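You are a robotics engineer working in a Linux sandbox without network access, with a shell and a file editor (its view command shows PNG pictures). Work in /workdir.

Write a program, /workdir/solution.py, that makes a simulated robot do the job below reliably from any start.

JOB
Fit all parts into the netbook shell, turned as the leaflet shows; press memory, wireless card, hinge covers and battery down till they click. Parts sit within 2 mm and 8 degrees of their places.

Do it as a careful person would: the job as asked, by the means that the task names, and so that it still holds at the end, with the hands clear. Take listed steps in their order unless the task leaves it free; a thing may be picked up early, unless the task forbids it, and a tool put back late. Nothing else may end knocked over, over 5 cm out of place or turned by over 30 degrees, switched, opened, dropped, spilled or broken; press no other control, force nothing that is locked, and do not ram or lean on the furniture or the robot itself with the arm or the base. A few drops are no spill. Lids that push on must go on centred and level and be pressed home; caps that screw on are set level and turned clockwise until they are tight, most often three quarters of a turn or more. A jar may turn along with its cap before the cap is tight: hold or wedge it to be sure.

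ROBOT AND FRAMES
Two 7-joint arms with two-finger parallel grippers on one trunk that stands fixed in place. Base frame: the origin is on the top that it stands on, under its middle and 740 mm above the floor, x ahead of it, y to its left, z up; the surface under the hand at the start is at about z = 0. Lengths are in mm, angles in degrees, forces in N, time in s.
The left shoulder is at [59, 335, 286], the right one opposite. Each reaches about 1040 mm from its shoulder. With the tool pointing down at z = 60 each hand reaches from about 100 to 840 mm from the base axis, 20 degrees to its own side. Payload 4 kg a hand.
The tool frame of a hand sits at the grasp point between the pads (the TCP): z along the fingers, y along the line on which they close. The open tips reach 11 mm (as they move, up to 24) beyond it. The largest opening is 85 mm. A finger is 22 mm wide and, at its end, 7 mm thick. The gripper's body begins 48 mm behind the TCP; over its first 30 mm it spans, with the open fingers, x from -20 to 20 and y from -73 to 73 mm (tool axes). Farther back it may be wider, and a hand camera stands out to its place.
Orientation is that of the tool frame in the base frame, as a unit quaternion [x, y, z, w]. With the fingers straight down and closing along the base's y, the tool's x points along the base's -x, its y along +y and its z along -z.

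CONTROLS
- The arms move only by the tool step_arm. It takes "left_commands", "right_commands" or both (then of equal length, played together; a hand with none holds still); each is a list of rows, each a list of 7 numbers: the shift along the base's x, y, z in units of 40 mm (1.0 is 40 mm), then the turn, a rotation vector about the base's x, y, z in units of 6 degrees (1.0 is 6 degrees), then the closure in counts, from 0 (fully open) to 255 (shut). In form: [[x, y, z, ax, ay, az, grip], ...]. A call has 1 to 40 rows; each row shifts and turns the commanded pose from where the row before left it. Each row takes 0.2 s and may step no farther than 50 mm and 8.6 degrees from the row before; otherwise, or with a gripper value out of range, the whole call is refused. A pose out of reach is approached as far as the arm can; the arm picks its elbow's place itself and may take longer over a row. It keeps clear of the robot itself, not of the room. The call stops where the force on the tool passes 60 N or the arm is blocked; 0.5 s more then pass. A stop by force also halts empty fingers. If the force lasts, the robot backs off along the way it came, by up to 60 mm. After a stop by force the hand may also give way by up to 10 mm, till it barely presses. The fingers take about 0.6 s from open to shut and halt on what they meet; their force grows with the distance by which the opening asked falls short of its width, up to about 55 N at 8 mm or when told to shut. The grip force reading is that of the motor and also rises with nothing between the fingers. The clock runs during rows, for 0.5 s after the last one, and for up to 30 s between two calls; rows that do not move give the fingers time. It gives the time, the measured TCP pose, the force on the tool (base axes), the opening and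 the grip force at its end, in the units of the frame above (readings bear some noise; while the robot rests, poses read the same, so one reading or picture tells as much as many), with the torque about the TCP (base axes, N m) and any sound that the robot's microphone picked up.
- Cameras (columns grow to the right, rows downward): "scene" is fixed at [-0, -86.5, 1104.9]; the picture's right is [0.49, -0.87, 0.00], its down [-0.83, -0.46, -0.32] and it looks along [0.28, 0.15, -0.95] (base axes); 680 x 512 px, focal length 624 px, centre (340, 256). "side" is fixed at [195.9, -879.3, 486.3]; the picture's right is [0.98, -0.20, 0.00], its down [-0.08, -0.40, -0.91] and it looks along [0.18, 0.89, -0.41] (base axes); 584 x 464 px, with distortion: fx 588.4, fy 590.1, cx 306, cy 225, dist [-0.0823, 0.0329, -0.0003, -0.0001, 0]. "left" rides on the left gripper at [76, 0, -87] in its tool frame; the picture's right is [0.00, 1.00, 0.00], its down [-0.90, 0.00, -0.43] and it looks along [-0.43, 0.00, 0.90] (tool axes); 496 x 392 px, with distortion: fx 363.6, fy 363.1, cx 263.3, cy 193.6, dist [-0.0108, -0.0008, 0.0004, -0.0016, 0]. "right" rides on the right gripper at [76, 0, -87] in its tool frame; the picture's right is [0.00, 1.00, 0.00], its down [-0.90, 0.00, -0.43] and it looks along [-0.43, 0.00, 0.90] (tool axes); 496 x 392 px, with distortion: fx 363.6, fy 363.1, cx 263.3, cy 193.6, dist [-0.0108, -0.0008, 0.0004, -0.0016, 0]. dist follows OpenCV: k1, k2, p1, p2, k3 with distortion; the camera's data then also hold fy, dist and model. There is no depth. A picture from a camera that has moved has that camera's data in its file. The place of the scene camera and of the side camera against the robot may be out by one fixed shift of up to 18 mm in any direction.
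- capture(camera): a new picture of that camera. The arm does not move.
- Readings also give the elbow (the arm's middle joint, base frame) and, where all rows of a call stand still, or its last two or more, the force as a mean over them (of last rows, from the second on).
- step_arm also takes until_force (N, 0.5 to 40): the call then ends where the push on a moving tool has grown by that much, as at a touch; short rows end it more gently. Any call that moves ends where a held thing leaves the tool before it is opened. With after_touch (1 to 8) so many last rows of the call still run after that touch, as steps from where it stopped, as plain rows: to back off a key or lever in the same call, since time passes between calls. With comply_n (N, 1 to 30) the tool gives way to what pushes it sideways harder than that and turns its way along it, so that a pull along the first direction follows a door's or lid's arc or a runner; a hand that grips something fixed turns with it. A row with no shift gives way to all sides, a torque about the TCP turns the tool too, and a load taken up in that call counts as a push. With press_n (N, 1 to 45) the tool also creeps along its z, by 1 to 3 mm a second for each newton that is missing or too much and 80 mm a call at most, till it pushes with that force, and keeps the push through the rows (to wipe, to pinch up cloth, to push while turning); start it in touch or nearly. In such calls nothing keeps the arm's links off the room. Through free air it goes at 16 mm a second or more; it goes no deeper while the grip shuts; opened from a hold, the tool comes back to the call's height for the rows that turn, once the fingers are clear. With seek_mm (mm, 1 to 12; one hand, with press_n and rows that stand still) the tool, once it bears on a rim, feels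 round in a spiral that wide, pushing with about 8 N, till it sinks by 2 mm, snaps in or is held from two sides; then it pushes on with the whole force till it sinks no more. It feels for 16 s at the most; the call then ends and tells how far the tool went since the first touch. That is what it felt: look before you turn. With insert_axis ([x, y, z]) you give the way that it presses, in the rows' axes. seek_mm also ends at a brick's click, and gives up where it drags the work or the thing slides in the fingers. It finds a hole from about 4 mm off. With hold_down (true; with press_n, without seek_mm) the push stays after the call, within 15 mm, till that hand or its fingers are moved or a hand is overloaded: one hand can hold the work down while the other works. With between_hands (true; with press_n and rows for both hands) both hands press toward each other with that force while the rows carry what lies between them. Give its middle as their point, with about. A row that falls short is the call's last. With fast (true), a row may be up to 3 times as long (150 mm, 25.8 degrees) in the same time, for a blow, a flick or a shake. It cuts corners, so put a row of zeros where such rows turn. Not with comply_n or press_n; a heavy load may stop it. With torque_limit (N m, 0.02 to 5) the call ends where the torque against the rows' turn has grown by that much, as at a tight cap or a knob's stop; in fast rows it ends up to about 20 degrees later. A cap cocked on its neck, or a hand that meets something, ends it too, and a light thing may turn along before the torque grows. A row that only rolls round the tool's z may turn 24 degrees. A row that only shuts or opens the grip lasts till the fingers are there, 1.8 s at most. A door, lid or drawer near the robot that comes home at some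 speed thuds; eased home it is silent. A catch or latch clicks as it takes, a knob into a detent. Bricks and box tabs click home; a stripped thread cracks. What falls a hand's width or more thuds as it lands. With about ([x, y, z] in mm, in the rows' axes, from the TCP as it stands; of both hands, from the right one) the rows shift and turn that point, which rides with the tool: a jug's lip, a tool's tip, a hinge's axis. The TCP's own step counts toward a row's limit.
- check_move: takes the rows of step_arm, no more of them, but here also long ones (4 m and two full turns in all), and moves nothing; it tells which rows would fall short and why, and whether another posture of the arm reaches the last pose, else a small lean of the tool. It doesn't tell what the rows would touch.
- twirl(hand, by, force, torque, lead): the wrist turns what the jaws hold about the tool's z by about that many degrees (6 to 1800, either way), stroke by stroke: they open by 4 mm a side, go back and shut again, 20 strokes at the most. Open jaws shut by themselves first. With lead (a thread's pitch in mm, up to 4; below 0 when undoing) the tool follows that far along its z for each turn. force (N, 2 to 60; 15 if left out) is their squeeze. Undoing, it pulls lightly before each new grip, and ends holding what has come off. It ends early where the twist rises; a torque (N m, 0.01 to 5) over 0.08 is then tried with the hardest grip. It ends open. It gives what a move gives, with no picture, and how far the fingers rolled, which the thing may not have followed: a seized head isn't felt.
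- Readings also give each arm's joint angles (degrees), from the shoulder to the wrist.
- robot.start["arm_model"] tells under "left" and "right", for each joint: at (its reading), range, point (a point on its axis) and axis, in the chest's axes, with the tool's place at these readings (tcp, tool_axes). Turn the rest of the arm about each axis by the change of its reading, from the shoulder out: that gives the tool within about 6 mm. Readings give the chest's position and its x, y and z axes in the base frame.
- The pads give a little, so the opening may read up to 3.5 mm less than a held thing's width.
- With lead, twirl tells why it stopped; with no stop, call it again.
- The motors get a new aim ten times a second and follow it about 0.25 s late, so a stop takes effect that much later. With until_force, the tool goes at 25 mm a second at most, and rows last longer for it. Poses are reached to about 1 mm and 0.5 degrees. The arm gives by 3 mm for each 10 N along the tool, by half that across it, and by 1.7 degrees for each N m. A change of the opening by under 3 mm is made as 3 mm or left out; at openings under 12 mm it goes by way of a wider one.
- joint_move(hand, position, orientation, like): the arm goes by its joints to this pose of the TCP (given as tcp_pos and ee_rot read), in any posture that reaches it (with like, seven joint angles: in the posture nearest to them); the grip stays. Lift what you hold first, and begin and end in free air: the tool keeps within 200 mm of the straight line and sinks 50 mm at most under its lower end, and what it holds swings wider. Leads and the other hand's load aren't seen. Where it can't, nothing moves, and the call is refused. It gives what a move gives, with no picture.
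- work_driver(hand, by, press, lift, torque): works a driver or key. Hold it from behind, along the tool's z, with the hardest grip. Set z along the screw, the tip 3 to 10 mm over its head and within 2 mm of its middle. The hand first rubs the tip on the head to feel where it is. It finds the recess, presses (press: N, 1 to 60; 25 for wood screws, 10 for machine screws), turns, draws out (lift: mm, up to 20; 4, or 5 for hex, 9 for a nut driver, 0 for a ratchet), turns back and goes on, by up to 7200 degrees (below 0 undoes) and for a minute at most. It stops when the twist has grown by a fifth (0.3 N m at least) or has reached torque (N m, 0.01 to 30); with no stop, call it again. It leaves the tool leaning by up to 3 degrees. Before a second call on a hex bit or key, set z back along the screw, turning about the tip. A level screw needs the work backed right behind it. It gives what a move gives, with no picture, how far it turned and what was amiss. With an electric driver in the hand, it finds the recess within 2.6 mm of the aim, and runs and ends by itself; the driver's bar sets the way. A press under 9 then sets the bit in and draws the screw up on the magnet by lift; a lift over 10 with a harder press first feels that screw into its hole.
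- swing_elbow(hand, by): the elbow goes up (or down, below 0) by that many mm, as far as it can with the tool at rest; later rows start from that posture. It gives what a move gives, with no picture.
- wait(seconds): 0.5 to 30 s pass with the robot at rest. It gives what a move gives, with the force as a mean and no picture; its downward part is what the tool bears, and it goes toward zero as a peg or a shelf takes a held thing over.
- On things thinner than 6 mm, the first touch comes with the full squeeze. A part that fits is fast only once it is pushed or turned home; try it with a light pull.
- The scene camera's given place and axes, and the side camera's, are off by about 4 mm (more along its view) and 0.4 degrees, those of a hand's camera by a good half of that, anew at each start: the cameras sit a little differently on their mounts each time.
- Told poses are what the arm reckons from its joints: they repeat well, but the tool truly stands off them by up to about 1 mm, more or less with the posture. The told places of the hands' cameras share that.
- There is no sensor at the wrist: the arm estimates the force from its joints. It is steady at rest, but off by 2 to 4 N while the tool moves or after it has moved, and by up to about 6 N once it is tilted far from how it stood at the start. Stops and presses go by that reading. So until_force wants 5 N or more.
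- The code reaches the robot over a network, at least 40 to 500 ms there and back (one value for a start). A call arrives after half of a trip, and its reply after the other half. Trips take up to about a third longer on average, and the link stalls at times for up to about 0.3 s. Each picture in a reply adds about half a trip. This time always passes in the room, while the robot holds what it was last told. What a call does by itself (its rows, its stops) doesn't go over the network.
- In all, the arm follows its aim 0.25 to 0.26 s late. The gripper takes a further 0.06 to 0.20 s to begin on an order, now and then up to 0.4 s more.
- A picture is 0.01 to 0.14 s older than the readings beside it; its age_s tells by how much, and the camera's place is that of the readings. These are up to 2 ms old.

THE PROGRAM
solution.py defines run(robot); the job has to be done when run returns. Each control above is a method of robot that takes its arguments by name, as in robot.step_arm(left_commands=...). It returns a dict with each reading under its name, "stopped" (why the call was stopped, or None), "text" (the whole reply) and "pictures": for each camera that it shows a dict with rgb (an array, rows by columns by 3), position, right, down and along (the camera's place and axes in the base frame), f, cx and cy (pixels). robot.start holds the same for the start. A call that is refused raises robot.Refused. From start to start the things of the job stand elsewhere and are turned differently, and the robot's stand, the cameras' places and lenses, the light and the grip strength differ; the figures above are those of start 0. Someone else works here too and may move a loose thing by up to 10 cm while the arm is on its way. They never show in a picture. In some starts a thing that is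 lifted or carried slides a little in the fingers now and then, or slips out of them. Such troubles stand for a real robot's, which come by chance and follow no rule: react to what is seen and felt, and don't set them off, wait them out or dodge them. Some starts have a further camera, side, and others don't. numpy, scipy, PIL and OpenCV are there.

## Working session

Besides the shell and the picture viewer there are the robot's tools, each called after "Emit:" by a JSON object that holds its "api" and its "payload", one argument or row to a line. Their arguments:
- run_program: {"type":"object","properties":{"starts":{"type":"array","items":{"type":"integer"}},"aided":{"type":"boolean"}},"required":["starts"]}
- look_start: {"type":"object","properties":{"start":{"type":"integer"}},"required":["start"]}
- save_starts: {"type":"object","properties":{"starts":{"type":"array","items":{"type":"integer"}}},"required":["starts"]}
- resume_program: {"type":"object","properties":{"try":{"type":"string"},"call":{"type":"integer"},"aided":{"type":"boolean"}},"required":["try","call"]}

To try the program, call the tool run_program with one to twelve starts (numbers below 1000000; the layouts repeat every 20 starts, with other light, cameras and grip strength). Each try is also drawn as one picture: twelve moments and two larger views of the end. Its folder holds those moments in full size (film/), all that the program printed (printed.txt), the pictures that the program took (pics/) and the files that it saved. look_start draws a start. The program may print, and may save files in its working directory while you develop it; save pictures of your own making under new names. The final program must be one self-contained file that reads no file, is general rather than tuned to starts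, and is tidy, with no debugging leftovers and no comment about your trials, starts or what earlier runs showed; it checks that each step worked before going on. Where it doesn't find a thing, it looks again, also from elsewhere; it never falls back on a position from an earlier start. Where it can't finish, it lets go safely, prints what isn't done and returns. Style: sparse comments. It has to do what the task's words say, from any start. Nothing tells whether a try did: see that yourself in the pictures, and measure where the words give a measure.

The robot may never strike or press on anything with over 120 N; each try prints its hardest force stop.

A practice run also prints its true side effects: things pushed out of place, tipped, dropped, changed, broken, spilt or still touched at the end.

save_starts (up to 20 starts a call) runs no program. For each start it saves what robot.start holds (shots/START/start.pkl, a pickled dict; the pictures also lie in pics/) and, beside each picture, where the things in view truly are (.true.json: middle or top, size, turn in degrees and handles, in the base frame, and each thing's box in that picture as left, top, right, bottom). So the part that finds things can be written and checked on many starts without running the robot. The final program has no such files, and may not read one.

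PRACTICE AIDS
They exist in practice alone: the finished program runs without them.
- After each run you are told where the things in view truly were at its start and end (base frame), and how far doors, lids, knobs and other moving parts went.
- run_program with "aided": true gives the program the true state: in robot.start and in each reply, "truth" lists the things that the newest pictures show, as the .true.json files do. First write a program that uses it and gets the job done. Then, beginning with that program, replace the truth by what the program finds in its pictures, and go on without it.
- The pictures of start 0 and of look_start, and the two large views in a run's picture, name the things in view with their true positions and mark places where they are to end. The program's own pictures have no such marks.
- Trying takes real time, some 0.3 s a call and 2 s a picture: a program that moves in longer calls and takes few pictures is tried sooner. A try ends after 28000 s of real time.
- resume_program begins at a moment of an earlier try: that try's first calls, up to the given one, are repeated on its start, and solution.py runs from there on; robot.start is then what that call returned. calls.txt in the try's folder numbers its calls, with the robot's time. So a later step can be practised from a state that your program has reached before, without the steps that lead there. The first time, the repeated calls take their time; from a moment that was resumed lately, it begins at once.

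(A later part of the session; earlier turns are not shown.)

```bash
cd /workdir && cat src/k_job.py
```

```text
# ---------------------------------------------------------------- the job

class Job(Scout):
    def put(self, thing, pose):
        """Notes a new pose, for thing and for all that is seated on it."""
        change = pose @ inv(thing.pose)
        thing.pose = pose
        for other in self.bench.things:
            if other.seat and other.seat.on.thing is thing:
                self.put(other, change @ other.pose)

    def track(self, seat, views, spreads=(6, 3, 1.5, 1)):
        """Refits the shell, and what bears seat; tells whether the shell is about where it was."""
        shell = self.shell.thing
        level = flat(*shell.pose[:3, 3], yaw_of(shell.pose))
        fit = self.refit(shell, views, spreads, (4, 4, 0.7, 0.15, 0.15, 2), prior=level)
        note('shell', fit, shell.pose)
        if fit.score < 0.33:
            return False
        self.put(shell, fit.pose)
        if seat.on and seat.on.on:
            base = seat.on.thing
            slack = 0.5, 0.5, 0.15, 0.1, 0.1, 25 / base.kind.model.radius
            fit = self.refit(base, views, (2, 1), slack, prior=seat.on.nearest(base.pose))
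            note('base', fit, seat.on.nearest(base.pose))
            self.put(base, fit.pose)
        return True

    def find_shell_again(self, hand):
        shell = self.shell.thing
        for pose in (shell.pose, shell.pose @ flat(0, -100)):
            tag('shell again')
            view = hand.glance(pose[:3, 3], 420, side=UP)
            if view and not self.track(self.shell, [view]):
                guess = guess_shell(self.bench, [view])
                self.put(shell, guess @ flat(0, 0, 0, 180 * (guess[:2, 0] @ pose[:2, 0] < 0)))
            if view and self.track(self.shell, [view], (8, 5, 3, 1.5, 1)):
                return
        raise Stuck('the shell is no longer to be seen')

    def reach_for(self, thing, plan, views):
        """Brings the open fingers over thing, having looked at it with their own camera; tells whether the arm could."""
        hand = self.use(plan.hand)
        tag('own view')
        for _ in range(2 - sum(view.side == hand.side for view in views)):
            views += filter(None, [hand.glance(thing.middle, thing.range, [view for view in views if view.side == hand.side])])
        hand.open_to(plan.width + 2 * plan.spare)
        tool = thing.pose @ plan.grasp
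        stops = [backed(tool, 15), tool, raised(tool, 30)]
        return hand.travel(hand.lifted(backed(tool, 30), thing.middle[2] + 22)) and hand.foresees(stops) and hand.can(stops)

    def take(self, thing, plan, views):
        """Grips thing and lifts it; tells whether it is held."""
        hand = plan.hand
        tag('pregrasp')
        view, before = hand.look(), thing.middle
        own = [other for other in views if other.side == hand.side] + [view]
        if min(self.touch_up(thing, pictures) for pictures in (own, [view])) < 0.3 or norm(thing.middle - before) > 4:
            return False
        tool = thing.pose @ plan.grasp
        near = backed(tool, max(0.0, tip_reach(plan.width) - apply(inv(tool), thing.kind.model.corners)[:, 2].min()) + 3)
        near = max(near, backed(tool, 14), key=lambda T: T[:3, 3] @ tool[:3, 2])
        hand.approach(near, tool[:3, 2])
        for share in (1.0, 0.6):
            if norm((inv(near) @ hand.pose)[:2, 3]) > 0.6:
                hand.home_in(near, share)
        short = hand.feel(tool, tool[:3, 2], 8)
        note('at grasp', twist_between(tool, hand.pose))
        if short < 2:
            hand.jaws(plan.width - (2 if thing.kind is BUFFER else 8))
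        if hand.squeeze < 4 or not -5 < hand.width - plan.width < 1.5:
            hand.jaws(plan.width + 2 * plan.spare)
            hand.move(backed(hand.goal, 30), step=15)
            return False
        hold, pinch = inv(hand.pose) @ thing.pose, apply(plan.grasp, UP * tip_reach(plan.width))
        squared = turn_onto(hold[:3, :3] @ plan.grasp[:3, 1], [0, 1, 0]) @ hold[:3, :3]
        hand.hold = hand.grasped = frame(squared, apply(hold, pinch) * [1, 0, 1] - squared @ pinch)
        hand.held, hand.part_width, hand.grip_width = thing, plan.width, hand.width
        if self.bench.gap_under(thing.kind, thing.pose) > 3 or tilt_of(thing.pose) > 3:
            self.bench.uneven[self.bench.cells(thing.cloud())] = True
        hand.move(raised(hand.goal, 6), hand.lifted(raised(hand.goal, 20)), step=12)
        return True

    def in_hand(self, hand):
        """Refits the held thing's pose in the fingers, allowing for a slide if it fits badly; returns the picture."""
        thing, view = hand.held, hand.look()
        tips = frame(None, UP * tip_reach(hand.part_width))
        usual = view.tool @ hand.grasped

        def fitted(start, slack):
            return self.refit(thing, [view], (4, 2, 1), stiffness_in(hand.grasped, tips[:3, 3], slack), view.tool @ start, usual)

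        fit = fitted(hand.hold, (0.8, 0.3, 0.4, 0.4, thing.kind.model.radius / 30, 0.7))
        slid = max((fitted(nudged(tips, [0, 0, z, 0, pitch, 0]) @ inv(tips) @ hand.grasped, (1, 0.3, 5, 0.4, 8, 0.7))
                    for z, pitch in ((0, 0), (3.5, 0), (7, 0), (-3.5, 0), (2, 15), (2, -15))), key=lambda other: other.score)
        note('in hand', fit, usual)
        note('   free', slid, usual)
        astray = norm((fit.pose - usual)[:3] @ np.r_[thing.kind.model.middle, 1]) > 1.2
        if slid.count > 0.7 * fit.count and slid.score > (fit.score - 0.02 if astray else 1.4 * fit.score + 0.05):
            note('   slid', slid, usual)
            fit, hand.grasped = slid, inv(view.tool) @ slid.pose
        thing.pose, hand.hold = fit.pose, inv(view.tool) @ fit.pose
        return view

    def let_go(self, hand):
        thing, hand.held = hand.held, None
        thing.pose = hand.pose @ hand.hold
        hand.move(frame(hand.goal[:3, :3], [*hand.goal[:2, 3], max(hand.goal[2, 3], hand.pose[2, 3] - 0.5)]), rest=0)
        hand.jaws(hand.part_width + 2 * RELEASE)
        away = backed(hand.goal, 14)
        hand.move(away, hand.lifted(away), step=12)

    def set_down(self, hand, target):
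        """Tells whether it could set the held thing down like this."""
        if not hand.travel(hand.lifted(target @ inv(hand.hold))):
            return False
        tag('set down')
        self.in_hand(hand)
        end = target @ inv(hand.hold)
        hand.approach(raised(end, 6), -UP)
        hand.feel(raised(end, -1.5), -UP, 7)
        self.let_go(hand)
        return True

    def put_aside(self, hand, origin=None):
        """Sets the held thing down where it came from, or else in a free spot, or else right where it is."""
        bench, thing = self.bench, hand.held
        hand.move(hand.lifted(hand.goal), step=12)
        if origin is not None and norm((origin - self.shell.thing.pose)[:2, 3]) > 150 and self.set_down(hand, origin):
            return
        spots = free_spots(bench, bench.heights(thing), self.hands, hand, thing, self.shell.thing.middle)
        for (_, spot), yaw in itertools.product(spots, (0, 60, -60)):
            if self.set_down(hand, lying(thing.kind, rz(yaw) @ (hand.goal @ hand.hold)[:3, :3], spot)):
                return
        hand.feel(raised(hand.pose, -CRUISE - 3), -UP, 7)
        self.let_go(hand)

    def align(self, hand, plan):
        """Brings the held part just above its seat, by sight; returns the tool's pose with the part in the seat."""
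        seat, corners = plan.seat, hand.held.kind.model.corners
        hover = seat.rim + 1.5
        end = seat.nearest(plan.target) @ inv(hand.hold)
        hand.approach(raised(end, hover), -UP)
        for k in range(7):
            tag('hover')
            self.track(seat, [self.in_hand(hand)], (3, 1.5, 1))
            place = seat.nearest(plan.target)
            end, off = place @ inv(hand.hold), apply(hand.pose @ hand.hold, corners) - apply(raised(place, hover), corners)
            note('off', off.mean(0), np.abs(off).max(0))
            if np.linalg.norm(off[:, :2], axis=1).max() < 0.35 + 0.06 * k:
                break
            hand.home_in(raised(end, hover), 0.6 if k and norm(off.mean(0)) < 1.2 else 1.0)
        return end

    def insert(self, hand, plan):
        """Lowers the held part into its seat and lets go; tells whether it went in."""
        seat = plan.seat
        for _ in range(2):
            if not hand.travel(hand.lifted(seat.nearest(plan.target) @ inv(hand.hold))):
                return False
            tag('carry')
            if self.track(seat, [self.in_hand(hand)]):
                break
            self.find_shell_again(hand)
        allowed = max(plan.drop + 1.6, seat.rim - 6)
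        hand.heard = ''
        for attempt in range(3):
            end = self.align(hand, plan)
            short = hand.feel(raised(end, plan.drop - 1), -UP, 9) + plan.drop - 1
            note('down', short, (hand.pose - end)[:3, 3], hand.force)
            if short > allowed and attempt:
                hand.seek(9)
                short = hand.pose[2, 3] - end[2, 3]
                note('sought', short, (hand.pose - end)[:3, 3], hand.force)
            if short < allowed:
                seat.clicked = 'snap' in hand.heard
                self.let_go(hand)
                return True
            hand.move(raised(hand.goal, seat.rim + 6 - short), step=6)
        return False

    def sits(self, seat, views):
        """Whether these pictures show the seat's part in it."""
        thing = seat.thing
        place = seat.nearest(thing.pose)
        fit = self.refit(thing, views, (4, 2, 1), (2, 2, 2, 3, 3, 3), place)
        good = fit.score > 0.33 and seat.takes(fit.pose)
        note(('sits ' if good else 'SITS NOT ') + thing.kind.name, fit, place)
        self.put(thing, place if good else fit.pose)
        return good

    def check(self, seat):
        """Looks closely at a seated part, and counts it as loose again if it isn't in its place."""
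        tag('check ' + seat.kind.name)
        views = []
        for _ in range(2):
            views += self.views_of(seat.thing.middle, seat.thing.range, 2)
            if not self.track(seat, views):
                self.find_shell_again(min(self.hands, key=lambda hand: hand.parked))
                views = []
            elif self.sits(seat, views):
                return
        self.vacate(seat)

    def vacate(self, seat):
        for other in self.seats:
            if other.on is seat and other.thing:
                self.vacate(other)
        seat.thing.seat, seat.thing, seat.clicked = None, None, False

    def plan_for(self, thing, seat, penalties):
        """A plan for thing, or else for a neighbour that is in its way, with the thing that it is for."""
        bench = self.bench
        near = np.linalg.norm(bench.grid - thing.middle[:2], axis=-1) < thing.kind.model.radius + 40
        for doubted in (False, near & (bench.hull < bench.table + 30)):
            bench.hull = np.where(doubted, bench.table, bench.hull)
            planner = Planner(bench, self.hands, thing, penalties)
            plan = planner.straight(seat) or planner.detour(seat)
            if plan:
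                return thing, plan
        for other in sorted(bench.loose(), key=lambda other: norm(other.middle - thing.middle) - other.kind.model.radius)[1:3]:
            plan = Planner(bench, self.hands, other, penalties).detour(seat)
            if plan:
                return other, plan
        return thing, None

    def handle(self, thing, seat, views, penalties):
        """Takes thing to its seat, or a step nearer to it."""
        for _ in range(8):
            taken, plan = self.plan_for(thing, seat, penalties)
            note('PLAN', taken.kind.name, plan and (plan.hand.side, plan.family, round(plan.cost, 1), plan.width, plan.spare, round(plan.drop, 1), 'seat' if plan.seat else plan.target[:3, 3], plan.grasp[:3, 3], round(lean_of(taken.pose @ plan.grasp)), round(lean_of(plan.target @ plan.grasp))))
            if not plan:
                return
            if taken is not thing:
                views = self.inspect(taken)
            if views and self.reach_for(taken, plan, views):
                break
            note('BARRED')
            penalties[plan.hand, plan.family] += 10
            penalties[plan.hand] += 1
        else:
            return
        hand, origin = plan.hand, taken.pose
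        try:
            if not self.take(taken, plan, views):
                note('NOT TAKEN')
            elif not (self.insert(hand, plan) if plan.seat else self.set_down(hand, plan.target)):
                note('PUT ASIDE')
                penalties[hand, plan.family] += 3
                self.put_aside(hand, origin)
            elif plan.seat:
                seat.thing, thing.seat = thing, seat
                self.check(seat)
        except Slipped:
            note('SLIPPED')
            self.let_go(hand)
            spot = taken.middle
            spot[2] = min(self.bench.heights(taken)[self.bench.cells(spot)], spot[2])
            taken.pose = lying(taken.kind, taken.pose[:3, :3], spot)
        penalties[hand, plan.family] += 1

    def fill(self, seat):
        goal, penalties, searches = seat.poses()[0][:3, 3], collections.Counter(), 0
        note('==== FILL', seat.kind.name)
        for _ in range(9):
            parts = [thing for thing in self.bench.loose() if thing.kind is seat.kind]
            if seat.thing or (not parts and searches == 2):
                return
            if not parts:
                searches += 1
                self.search(seat.kind)
                continue
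            thing = min(parts, key=lambda part: norm(part.middle - goal))
            views = self.inspect(thing, goal)
            if views and thing.kind is seat.kind:
                if norm(thing.pose[:3, 3] - goal) < 25 and self.track(seat, views) and seat.takes(thing.pose):
                    seat.thing, thing.seat = thing, seat
                    self.put(thing, seat.nearest(thing.pose))
                else:
                    self.handle(thing, seat, views, penalties)

    def press(self, seat, along):
        """Presses a seated part down with shut fingers until it clicks; along is where, as a share of its length."""
        thing, model = seat.thing, seat.kind.model
        note('==== PRESS', seat.kind.name)

        def tool(yaw):
            # The wireless card lies at the edge of the board's supports, so it is pressed a little toward them.
            spot = apply(thing.pose, [along * model.size[0], 0, model.high[2]] - np.array([2, 2, 0]) * (seat.kind is WIRELESS))
            return frame(tool_turn(yaw_of(thing.pose) + yaw), spot + UP * tip_reach(0))

        def effort(option):
            hand, T = option[0], tool(option[1])
            return hand.strain(T) + 2 * hand.parked + abs(hand.posture(T).winding - hand.posture(hand.goal).winding) / 120

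        for hand, yaw in sorted(itertools.product(self.hands, (0, 90, 180, 270)), key=effort):
            self.use(hand).open_to(0)
            tag('press')
            if hand.travel(hand.lifted(tool(yaw))) and self.track(seat, [hand.look()]):
                break
        else:
            return
        hand.approach(raised(tool(yaw), 1), -UP)
        hand.heard, rest = '', hand.force[2]
        for _ in range(12):
            free = hand.move(raised(hand.goal, -2), rest=2)
            note('press', (hand.pose - tool(yaw))[:3, 3], hand.force)
            seat.clicked = 'snap' in hand.heard
            if seat.clicked or not free or abs(hand.force[2] - rest) > 46 or hand.pose[2, 3] < tool(yaw)[2, 3] - 5:
                break
        above = shifted(hand.goal, UP * (hand.pose[2, 3] + 6 - hand.goal[2, 3]))
        hand.move(above, hand.lifted(above), step=12)

    def review(self):
        """Looks at the whole shell once more, and more closely at each part that seems amiss."""
        tag('review')
        views = self.views_of(self.shell.thing.middle, 270, 4)
        self.track(self.shell, views)
        for seat in self.seats:
            if seat.thing and not self.sits(seat, views):
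                self.check(seat)

    def undone(self):
        return ([f'{seat.kind.name} not fitted' for seat in self.seats if not seat.thing]
                + [f'{seat.kind.name} not clicked' for seat in self.seats
                   if seat.thing and seat.kind in CLICKING and not seat.clicked])

    def work(self):
        self.survey()
        for _ in range(3):
            for seat in self.seats:
                if not seat.thing and seat.on.thing:
                    self.fill(seat)
            for kind, seat, along in itertools.product(CLICKING, self.seats, (0, -0.2, 0.2)):
                if seat.kind is kind and seat.thing and not seat.clicked:
                    self.press(seat, along)
            self.review()
            if not self.undone():
                return

    def withdraw(self):
        for hand in sorted(self.hands, key=lambda hand: not hand.held):
            try:
                if hand.held:
                    self.put_aside(hand)
            except Slipped:
                self.let_go(hand)
            hand.park()
```

```bash
cd /workdir && cat src/a_base.py src/b_stuff.py src/d_view.py
```

```text
"""Fits the parts into the netbook shell, in the leaflet's order, guided by the hand cameras."""
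import collections
import functools
import itertools
import math

import cv2
import numpy as np
from scipy import ndimage
from scipy.optimize import least_squares
from scipy.spatial import ConvexHull
from scipy.spatial.transform import Rotation


# ---------------------------------------------------------------- frames (mm, degrees)

UP = np.array([0.0, 0.0, 1.0])
DOWN = np.diag([-1.0, 1.0, -1.0])


def norm(v):
    return float(np.linalg.norm(v))


def unit(v):
    v = np.asarray(v, float)
    return v / np.maximum(np.linalg.norm(v, axis=-1, keepdims=True), 1e-12)


def turn(vector):
    return cv2.Rodrigues(np.radians(np.asarray(vector, float)))[0]


def turn_of(R):
    return Rotation.from_matrix(R).as_rotvec(degrees=True)


def rz(angle):
    return turn([0, 0, angle])


def frame(R=None, p=(0, 0, 0)):
    T = np.eye(4)
    if R is not None:
        T[:3, :3] = R
    T[:3, 3] = p
    return T


def flat(x, y, z=0.0, yaw=0.0):
    return frame(rz(yaw), (x, y, z))


def inv(T):
    return frame(T[:3, :3].T, -T[:3, :3].T @ T[:3, 3])


def apply(T, points):
    return np.asarray(points, float) @ T[:3, :3].T + T[:3, 3]


def shifted(T, d):
    return frame(T[:3, :3], T[:3, 3] + d)


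def raised(T, height):
    return shifted(T, UP * height)


def nudged(T, twist):
    """T after a small shift and turn that are given in its own axes."""
    return T @ frame(turn(twist[3:]), twist[:3])


def twist_between(A, B):
    D = inv(A) @ B
    return np.r_[D[:3, 3], turn_of(D[:3, :3])]


def yaw_of(T):
    return math.degrees(math.atan2(T[1, 0] - T[0, 1], T[0, 0] + T[1, 1]))


def tilt_of(T):
    return math.degrees(math.acos(np.clip(T[2, 2], -1, 1)))


def wrap(angle, period=360.0):
    return (angle + period / 2) % period - period / 2


def turn_onto(a, b):
    """The least turn that takes direction a to direction b."""
    axis = np.cross(a, b)
    if norm(axis) < 1e-9 and np.dot(a, b) < 0:
        return turn(180 * unit(np.cross(a, np.roll(a, 1) + [0.1, 0.2, 0.3])))
    return turn(unit(axis) * math.degrees(math.atan2(norm(axis), np.dot(a, b))))


# ---------------------------------------------------------------- shapes made of convex solids

class Solid:
    def __init__(self, points, stuff, mark=False):
        self.points = np.asarray(points, float)
        self.stuff = stuff
        self.mark = mark

    def moved(self, T):
        return Solid(apply(T, self.points), self.stuff, self.mark)


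def oblong(x, y, w, d):
    return np.array([[x + i * w / 2, y + j * d / 2] for i, j in ((-1, -1), (1, -1), (1, 1), (-1, 1))])


def circle(x, y, diameter, n=16):
    a = 2 * np.pi * (np.arange(n) + 0.5) / n
    r = diameter / 2 / math.cos(math.pi / n) ** 0.7
    return np.c_[x + r * np.cos(a), y + r * np.sin(a)]


def stack(stuff, *levels):
    return Solid(np.vstack([np.c_[outline, np.full(len(outline), z)] for outline, z in levels]), stuff)


def prism(stuff, outline, z0, z1):
    return stack(stuff, (outline, z0), (outline, z1))


def box(stuff, x, y, w, d, z0, z1):
    return prism(stuff, oblong(x, y, w, d), z0, z1)


def mark(stuff, outline, z, layer=1):
    """Something printed on a top face."""
    return Solid(prism(stuff, outline, z - 0.3, z + 0.03 * layer).points, stuff, True)


def scatter(solid, hull, spacing):
    """Evenly spread points on a solid's faces, as rows of place, normal, area and stuff."""
    a, b, c = solid.points[hull.simplices].transpose(1, 0, 2)
    ends = np.cumsum(np.linalg.norm(np.cross(b - a, c - a), axis=1) / 2)
    k = np.arange(math.ceil(ends[-1] / spacing ** 2)) + 0.5
    at = k * ends[-1] / len(k)
    f = np.searchsorted(ends, at)
    begins = np.r_[0, ends[:-1]]
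    u, v = np.sqrt((at - begins[f]) / (ends[f] - begins[f]))[:, None], (k * 0.618034 % 1)[:, None]
    rows = np.c_[a[f] + u * (b[f] + v * (c[f] - b[f]) - a[f]), hull.equations[f, :3],
                 np.tile([ends[-1] / len(k), STUFFS.index(solid.stuff)], (len(k), 1))]
    return rows


class Model:
    """A rigid thing: its planes for ray casting, and points along its edges and on its faces."""

    def __init__(self, solids, spacing=2.0):
        self.solids = solids
        self.corners = np.vstack([s.points for s in solids])
        self.low, self.high = self.corners.min(0), self.corners.max(0)
        self.stuffs = np.array([STUFFS.index(s.stuff) for s in solids])
        self.middles = np.array([(s.points.min(0) + s.points.max(0)) / 2 for s in solids])
        self.radii = np.array([np.linalg.norm(s.points - m, axis=1).max() for s, m in zip(solids, self.middles)])
        self.planes, edges, faces, first = [], [], [], 0
        for solid in solids:
            hull = ConvexHull(solid.points)
            planes = hull.equations
            self.planes.append(planes[np.unique(planes.round(4), axis=0, return_index=True)[1]])
            faces.append(scatter(solid, hull, spacing))
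            for f, others in enumerate(hull.neighbors):
                for g in others[others > f]:
                    a, b = np.intersect1d(hull.simplices[f], hull.simplices[g])
                    facing = planes[f, :3] @ planes[g, :3]
                    on_top = min(a, b) >= len(solid.points) // 2
                    if facing < 0.9995 and (on_top or not solid.mark):
                        n = max(1, round(norm(solid.points[a] - solid.points[b]) / spacing))
                        edges += [np.r_[first + a, first + b, (k + 0.5) / n, planes[f, :3], planes[g, :3]]
                                  for k in range(n)]
            first += len(solid.points)
        edges = np.array(edges)
        self.ends, self.share = edges[:, :2].astype(int), edges[:, 2:3]
        self.sides = edges[:, 3:].reshape(-1, 2, 3)
        a, b = self.corners[self.ends[:, 0]], self.corners[self.ends[:, 1]]
        self.edge_points, self.edge_ways = a + self.share * (b - a), unit(b - a)
        owners = np.repeat(np.arange(len(solids)), [len(s.points) for s in solids])[self.ends[::8, 0]]
        self.wires = [np.vstack([s.points, self.edge_points[::8][owners == k]]) for k, s in enumerate(solids)]
        self.skin, self.normals, self.areas, self.skin_stuffs = self.bare_faces(np.vstack(faces))
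        self.cloud = np.vstack([self.corners, self.edge_points, self.skin])
        self.middle, self.size = (self.low + self.high) / 2, self.high - self.low
        self.radius = norm(self.size) / 2

    def bare_faces(self, faces):
        outside = faces[:, :3] + 0.01 * faces[:, 3:6]
        bare = np.ones(len(faces), bool)
        for planes in self.planes:
            bare &= (outside @ planes[:, :3].T + planes[:, 3]).max(1) > 0
        return faces[bare, :3], faces[bare, 3:6], faces[bare, 6], faces[bare, 7].astype(int)

    def seen_from_above(self, T):
        return np.vstack([self.corners, self.edge_points, self.skin[self.normals @ T[2, :3] > 0.2]])

    def cast(self, origin, rays):
        """Per ray: the distance to the first solid, its stuff (-1: none) and its normal there."""
        depth = np.full(len(rays), np.inf)
        stuff = np.full(len(rays), -1)
        normal = np.zeros((len(rays), 3))
        to = self.middles - origin
        near = (to ** 2).sum(1) - (rays @ to.T) ** 2 <= self.radii ** 2 + 1e-6
        for k in np.flatnonzero(near.any(0)):
            i = np.flatnonzero(near[:, k])
            planes = self.planes[k]
            slope = rays[i] @ planes[:, :3].T
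            slope[np.abs(slope) < 1e-9] = 1e-9
            t = -(planes[:, :3] @ origin + planes[:, 3]) / slope
            enter = np.where(slope < 0, t, -np.inf)
            face, t_in = enter.argmax(1), enter.max(1)
            hit = (t_in < np.where(slope > 0, t, np.inf).min(1)) & (t_in > 0) & (t_in < depth[i])
            i = i[hit]
            depth[i], stuff[i], normal[i] = t_in[hit], self.stuffs[k], planes[face[hit], :3]
        return depth, stuff, normal

# ---------------------------------------------------------------- what the things look like

# Per stuff: its colour, how much darker and brighter light and shade make it, and how much its saturation varies.
LOOKS = {
    'black': ((61, 60, 58), 0.25, 1.6, 0.03), 'white': ((208, 207, 199), 0.55, 1.2, 0.01),
    'grey': ((104, 103, 101), 0.45, 1.15, 0.03), 'metal': ((186, 185, 183), 0.33, 1.4, 0.05),
    'green': ((55, 102, 66), 0.5, 1.25, 0.13), 'gold': ((212, 183, 95), 0.6, 1.2, 0.11),
    'red': ((168, 58, 50), 0.35, 1.2, 0.25), 'purple': ((122, 70, 142), 0.35, 1.2, 0.15),
    'yellow': ((212, 176, 54), 0.4, 1.15, 0.19), 'orange': ((216, 132, 54), 0.5, 1.15, 0.19),
    'copper': ((135, 74, 40), 0.35, 1.7, 0.17), 'blue': ((70, 98, 160), 0.5, 1.2, 0.1),
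    'mat': ((75, 112, 142), 0.5, 1.25, 0.04), 'wood': ((184, 162, 122), 0.42, 1.25, 0.04),
    'hole': ((46, 45, 43), 0.2, 1.7, 0.05), 'label': ((215, 214, 207), 0.55, 1.2, 0.01),
    'print': ((131, 130, 128), 0.4, 1.7, 0.01), 'worktop': ((150, 150, 144), 0.5, 1.3, 0.02),
}
STUFFS = list(LOOKS)
COLOURS = np.array([look[0] for look in LOOKS.values()], float)
TONE_LOW, TONE_STEP, TONE_BINS = np.array([2.6, -1.0, -1.5]), np.array([0.1, 0.02, 0.02]), (32, 128, 128)


def tone_of(rgb):
    """Brightness, redness and blueness, all as logarithms."""
    r, g, b = np.moveaxis(np.log(rgb + 10), -1, 0)
    return np.stack([(r + g + b) / 3, r - g, b - g], -1)


def tone_code(rgb):
    bins = ((tone_of(rgb) - TONE_LOW) / TONE_STEP).astype(np.int32)
    return np.ravel_multi_index(np.moveaxis(bins, -1, 0), TONE_BINS, mode='clip').astype(np.int32)


def likeness_of(colour, darkest, brightest, spread):
    """Per tone code, from 0 to 1: how much it looks like this stuff."""
    light, red, blue = np.ix_(*[low + step * (np.arange(n) + 0.5) for low, step, n in zip(TONE_LOW, TONE_STEP, TONE_BINS)])
    low, usual, high = tone_of(np.outer([darkest, 1, brightest], colour))[:, 0]
    shaded = tone_of((np.exp(light[..., None]) - 10) / (np.exp(usual) - 10) * colour)
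    red, blue, hue = red - shaded[..., 1], blue - shaded[..., 2], np.arctan2(shaded[..., 2], shaded[..., 1])
    grain = 0.02 + 1.3 / np.exp(light)
    far = (((light - np.clip(light, low, high)) / 0.1) ** 2
           + ((red * np.cos(hue) + blue * np.sin(hue)) / (grain + spread)) ** 2
           + ((blue * np.cos(hue) - red * np.sin(hue)) / (grain + 0.3 * spread)) ** 2)
    return (1 / (1 + (far / 6) ** 2)).astype(np.float32).ravel()


LIKENESS = np.array([likeness_of(*look) for look in LOOKS.values()])

# ---------------------------------------------------------------- pictures, and fitting a model's edges to them

MOUNT = frame(turn([0, -25.51, 0]) @ rz(90), (75.75, 0, -86.9))


class View:
    """A hand camera's picture, with the pose of its tool; open marks the pixels that the robot doesn't hide."""

    def __init__(self, picture, side, mount, width, gain, balls=()):
        self.side = side
        self.rgb = np.ascontiguousarray(picture['rgb'][..., :3])
        self.f = np.array([picture['f'], picture.get('fy', picture['f'])], float)
        self.c = np.array([picture['cx'], picture['cy']], float)
        self.dist = [float(k) for k in picture.get('dist', [0] * 5)]
        axes = np.array([picture['right'], picture['down'], picture['along']], float).T
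        self.tool = frame(Rotation.from_matrix(axes).as_matrix(), picture['position']) @ inv(MOUNT)
        self.width = width
        self.size = np.array(self.rgb.shape[1::-1])
        self.adjust(mount, gain)
        hidden = self.silhouette(fingers(round(width)), self.tool, 8).astype(np.uint8)
        for ball in balls:
            q = apply(inv(self.camera), ball[:3])
            if q[2] > ball[3] and q[2] > 0.55 * norm(q):
                rim = q + np.c_[circle(0, 0, 2.1 * ball[3]), np.zeros(16)] @ turn_onto(UP, unit(q)).T
                cv2.fillConvexPoly(hidden, cv2.convexHull(self.pixels(rim).round().astype(np.int32)), 1)
        self.open = np.pad(hidden[1:-1, 1:-1] == 0, 1)

    def adjust(self, mount, gain):
        self.camera = self.tool @ mount
        self.image = cv2.GaussianBlur((self.rgb * gain).astype(np.float32), (0, 0), 0.6)
        glaring = (self.rgb.max(-1) > 248) & (self.rgb.min(-1) > 215)
        self.code = tone_code(np.where(glaring[..., None], COLOURS[STUFFS.index('label')], self.image))

    def columns_and_rows(self, x, y, z):
        z = np.maximum(z, 0.5 * (np.abs(x) + np.abs(y)) + 1e-3)
        x, y = x / z, y / z
        k1, k2, p1, p2, k3 = self.dist
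        r = np.minimum(x * x + y * y, 1.5)
        k = 1 + r * (k1 + r * (k2 + r * k3)) + 2 * (p1 * y + p2 * x)
        return (x * k + p2 * r) * float(self.f[0]) + float(self.c[0]), (y * k + p1 * r) * float(self.f[1]) + float(self.c[1])

    def pixels(self, q):
        """Where points that are given in the camera's frame appear."""
        return np.stack(self.columns_and_rows(*np.moveaxis(q, -1, 0)), -1)

    def project(self, points):
        return self.pixels(apply(inv(self.camera), points))

    def inside(self, uv, margin=3):
        return ((uv >= margin) & (uv <= self.size - 1 - margin)).all(-1)

    def index(self, x, y, z):
        """The numbers of the pixels in which points of the camera's frame appear; those outside fall on the border."""
        (u, v), (columns, rows) = self.columns_and_rows(x, y, z), self.size.tolist()
        return (v + 0.5).clip(0, rows - 1).astype(np.int32) * columns + (u + 0.5).clip(0, columns - 1).astype(np.int32)

    def find(self, points):
        return self.index(*np.moveaxis(apply(inv(self.camera), points), -1, 0))

    def pick(self, layer, points):
        """The values of a layer of this picture where points appear, and whether they do appear."""
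        at = self.find(points)
        return layer.reshape(-1, *layer.shape[2:])[at], self.open.take(at)

    def shows(self, point, radius):
        ring = point + np.c_[circle(0, 0, 2 * radius, 8), np.zeros(8)]
        return self.open.take(self.find(np.vstack([ring, point]))).mean()

    def account(self, things):
        """Notes for each pixel how well the table and these things account for its colour."""
        self.known = np.maximum(*(LIKENESS[STUFFS.index(stuff)][self.code] for stuff in ('wood', 'mat')))
        paint, areas = np.full(self.code.shape, 255, np.uint8), []
        for thing in sorted(things, key=lambda thing: thing.pose[2, 3]):
            model = thing.kind.model
            if thing.seat or thing.kind is SHELL:
                outlines = self.outlines(model, thing.pose)
                for k in np.argsort([solid.points[:, 2].max() for solid in model.solids]):
                    cv2.fillConvexPoly(paint, outlines[k], int(model.stuffs[k]), shift=3)
            elif thing.kind is not MAT:
                areas.append((np.unique(model.stuffs), self.silhouette(model, thing.pose, 2)))
        areas += [([stuff], cv2.dilate((paint == stuff).astype(np.uint8), disc(3)) > 0) for stuff in np.unique(paint[paint < 255])]
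        for stuffs, mask in areas:
            self.known[mask] = np.maximum(self.known[mask], LIKENESS[np.ix_(stuffs, self.code[mask])].max(0))
        self.known = cv2.erode(cv2.medianBlur(self.known, 3), disc(1))

    def news(self, stuffs, at):
        """How much better these stuffs would account for these pixels."""
        return LIKENESS.take(stuffs * LIKENESS.shape[1] + self.code.take(at)) - self.known.take(at)

    def outlines(self, model, T):
        """The outline of each solid, in eighths of a pixel."""
        corners = (self.project(apply(T, np.vstack(model.wires))) * 8).round().astype(np.int32)
        return [cv2.convexHull(part) for part in np.split(corners, np.cumsum([len(wire) for wire in model.wires])[:-1])]

    def silhouette(self, model, T, grow=0):
        mask = np.zeros(self.rgb.shape[:2], np.uint8)
        for outline in self.outlines(model, T):
            cv2.fillConvexPoly(mask, outline, 1, shift=3)
        return cv2.dilate(mask, disc(grow)) > 0


def disc(radius):
    return cv2.getStructuringElement(cv2.MORPH_ELLIPSE, (2 * radius + 1,) * 2)


def sample(image, uv):
    uv = uv.astype(np.float32)
    return cv2.remap(image, uv[..., 0], uv[..., 1], cv2.INTER_LINEAR, borderMode=cv2.BORDER_REPLICATE)


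class Outline:
    """The edges of a model that a view should show, and how strongly the picture has an edge across each."""

    STEP = 0.5

    def __init__(self, view, model, T, reach, screens=(), most=500):
        self.view, self.model = view, model
        to_camera = inv(view.camera) @ T
        eye = inv(to_camera)[:3, 3]
        rays = model.edge_points - eye
        q = apply(to_camera, model.edge_points)
        front = (np.einsum('nsk,nk->ns', model.sides, rays) < 0).any(1)
        i = np.flatnonzero(front & view.inside(view.pixels(q)) & (q[:, 2] > 30))
        i = i[np.linalg.norm(np.cross(unit(rays[i]), model.edge_ways[i]), axis=1) > 0.3]
        far = np.linalg.norm(rays[i], axis=1)
        across = unit(np.cross(rays[i], model.edge_ways[i])) * (far / view.f[0])[:, None]
        d, stuff, normal = model.cast(eye, unit(np.vstack([rays[i] - 0.3 * across, rays[i] + 0.3 * across])))
        d, stuff, normal = d.reshape(2, -1), stuff.reshape(2, -1), normal.reshape(2, -1, 3)
        crease = (stuff[0] == stuff[1]) & (stuff[0] >= 0) & ((normal[0] * normal[1]).sum(1) < 0.8)
        keep = (np.abs(d - far).min(0) < 1.2) & (d.min(0) > far - 1.5) & ((stuff[0] != stuff[1]) | crease)
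        for other, place, berth in screens:
            A = inv(place) @ T
            for side in (-2.0, 2.0):
                k = np.flatnonzero(keep)
                aside = unit(rays[i[k]] + side * across[k]) @ A[:3, :3].T
                keep[k] = other.cast(apply(A, eye), aside)[0] > far[k] + berth
        k = np.flatnonzero(keep)
        if len(k) > most:
            k = k[np.linspace(0, len(k) - 1, most).astype(int)]
        self.index, self.stuff, self.crease = i[k], stuff[:, k], crease[k]
        self.points = model.edge_points[self.index]
        self.uv = view.pixels(q[self.index])
        ahead = view.pixels(apply(to_camera, self.points + 0.5 * model.edge_ways[self.index]))
        along = unit(ahead - self.uv)
        self.normal = np.c_[-along[:, 1], along[:, 0]]
        beside = view.pixels(apply(to_camera, self.points + across[k])) - self.uv
        self.normal *= np.sign((beside * self.normal).sum(1))[:, None]
        self.offsets = np.arange(-reach - 1, reach + 1.01, self.STEP)
        if len(k):
            self.measure(along)

    def measure(self, along):
        s = np.r_[self.offsets[0] - self.STEP, self.offsets, self.offsets[-1] + self.STEP]
        line = self.uv[:, None] + s[None, :, None] * self.normal[:, None]
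        colour = sum(sample(self.view.image, line + t * along[:, None]) for t in (-1.2, 0, 1.2)) / 3
        slope = (colour[:, 2:] - colour[:, :-2]) / (2 * self.STEP)
        self.slope = np.linalg.norm(slope, axis=2) / math.sqrt(3)
        known = ~np.isin(self.stuff, [-1, STUFFS.index('metal'), STUFFS.index('hole')]).any(0) & ~self.crease
        expected = unit(COLOURS[self.stuff[1]] - COLOURS[self.stuff[0]])
        signed = np.maximum(np.einsum('nsk,nk->ns', slope, expected), 0) / math.sqrt(3)
        self.slope[known] = signed[known]
        g = self.slope
        peak = (g[:, 1:-1] > g[:, :-2]) & (g[:, 1:-1] >= g[:, 2:]) & (g[:, 1:-1] > 1.2)
        bend = np.minimum(g[:, :-2] - 2 * g[:, 1:-1] + g[:, 2:], -1e-6)
        self.spots = self.offsets[1:-1] + np.clip((g[:, :-2] - g[:, 2:]) / (2 * bend), -0.5, 0.5) * self.STEP
        self.strength = peak * g[:, 1:-1] ** 2 / (g[:, 1:-1] ** 2 + 7.0 ** 2)

    def match(self, T, spread):
        """Per edge point: how far off the best picture edge lies (px), its weight, and its change with a twist."""
        to_camera = inv(self.view.camera) @ T
        q = apply(to_camera, self.points)
        now = ((self.view.pixels(q) - self.uv) * self.normal).sum(1)
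        off = self.spots - now[:, None]
        merit = self.strength / (1 + (off / spread) ** 2) ** 2
        best = merit.argmax(1)
        rows = np.arange(len(best))
        n = self.normal * self.view.f / q[:, 2:]
        g = np.c_[n, -(n * q[:, :2]).sum(1) / q[:, 2]] @ to_camera[:3, :3]
        weight = merit[rows, best] * np.where(self.crease, 0.5, 1.0)
        return off[rows, best], weight, np.c_[g, np.radians(np.cross(self.points, g))]


class Fit:
    def __init__(self, pose, info, score, count):
        self.pose, self.info, self.score, self.count = pose, info, score, count


def fit_edges(model, T, views, spreads=(4, 2, 1), slack=(5, 5, 5, 10, 10, 10), screens=None, prior=None):
    """Refines pose T. slack is how far (mm, degrees; the model's axes) the pose is expected to lie from prior."""
    prior = T if prior is None else prior
    stiffness = np.diag(1 / np.square(slack)) if np.ndim(slack) == 1 else slack
    info, score, count = np.zeros((6, 6)), 0.0, 0
    for spread in spreads:
        outlines = [Outline(v, model, T, round(2 * spread + 1), screens(v) if screens else ()) for v in views]
        outlines = [o for o in outlines if len(o.points)]
        if not outlines:
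            return Fit(T, np.zeros((6, 6)), 0.0, 0)
        for width in spread * np.array([1.5, 1.2, 1.0, 0.8, 0.7]):
            info, pull = np.zeros((6, 6)), np.zeros(6)
            for outline in outlines:
                off, weight, J = outline.match(T, width)
                weight = weight * min(1.0, 120 / len(weight)) / max(width, 1.0) ** 2
                info += J.T @ (J * weight[:, None])
                pull += J.T @ (off * weight)
            T = nudged(T, np.linalg.solve(info + stiffness, pull + stiffness @ twist_between(T, prior)))
        weights = np.concatenate([o.match(T, 1.2)[1] for o in outlines])
        worth = np.concatenate([np.where(o.crease, 0.5, 1.0) for o in outlines])
        score, count = weights.sum() / worth.sum(), len(weights)
    return Fit(T, info, score, count)


def stiffness_in(T, point, slack):
    """For a thing at T in some frame: the stiffness that lets point (in that frame) stray by slack along its axes."""
    R, c = T[:3, :3], apply(inv(T), point)
    A = np.block([[R, R @ np.radians(np.cross(np.eye(3), c)).T], [np.zeros((3, 3)), R]])
    return A.T @ np.diag(1 / np.square(slack)) @ A
```

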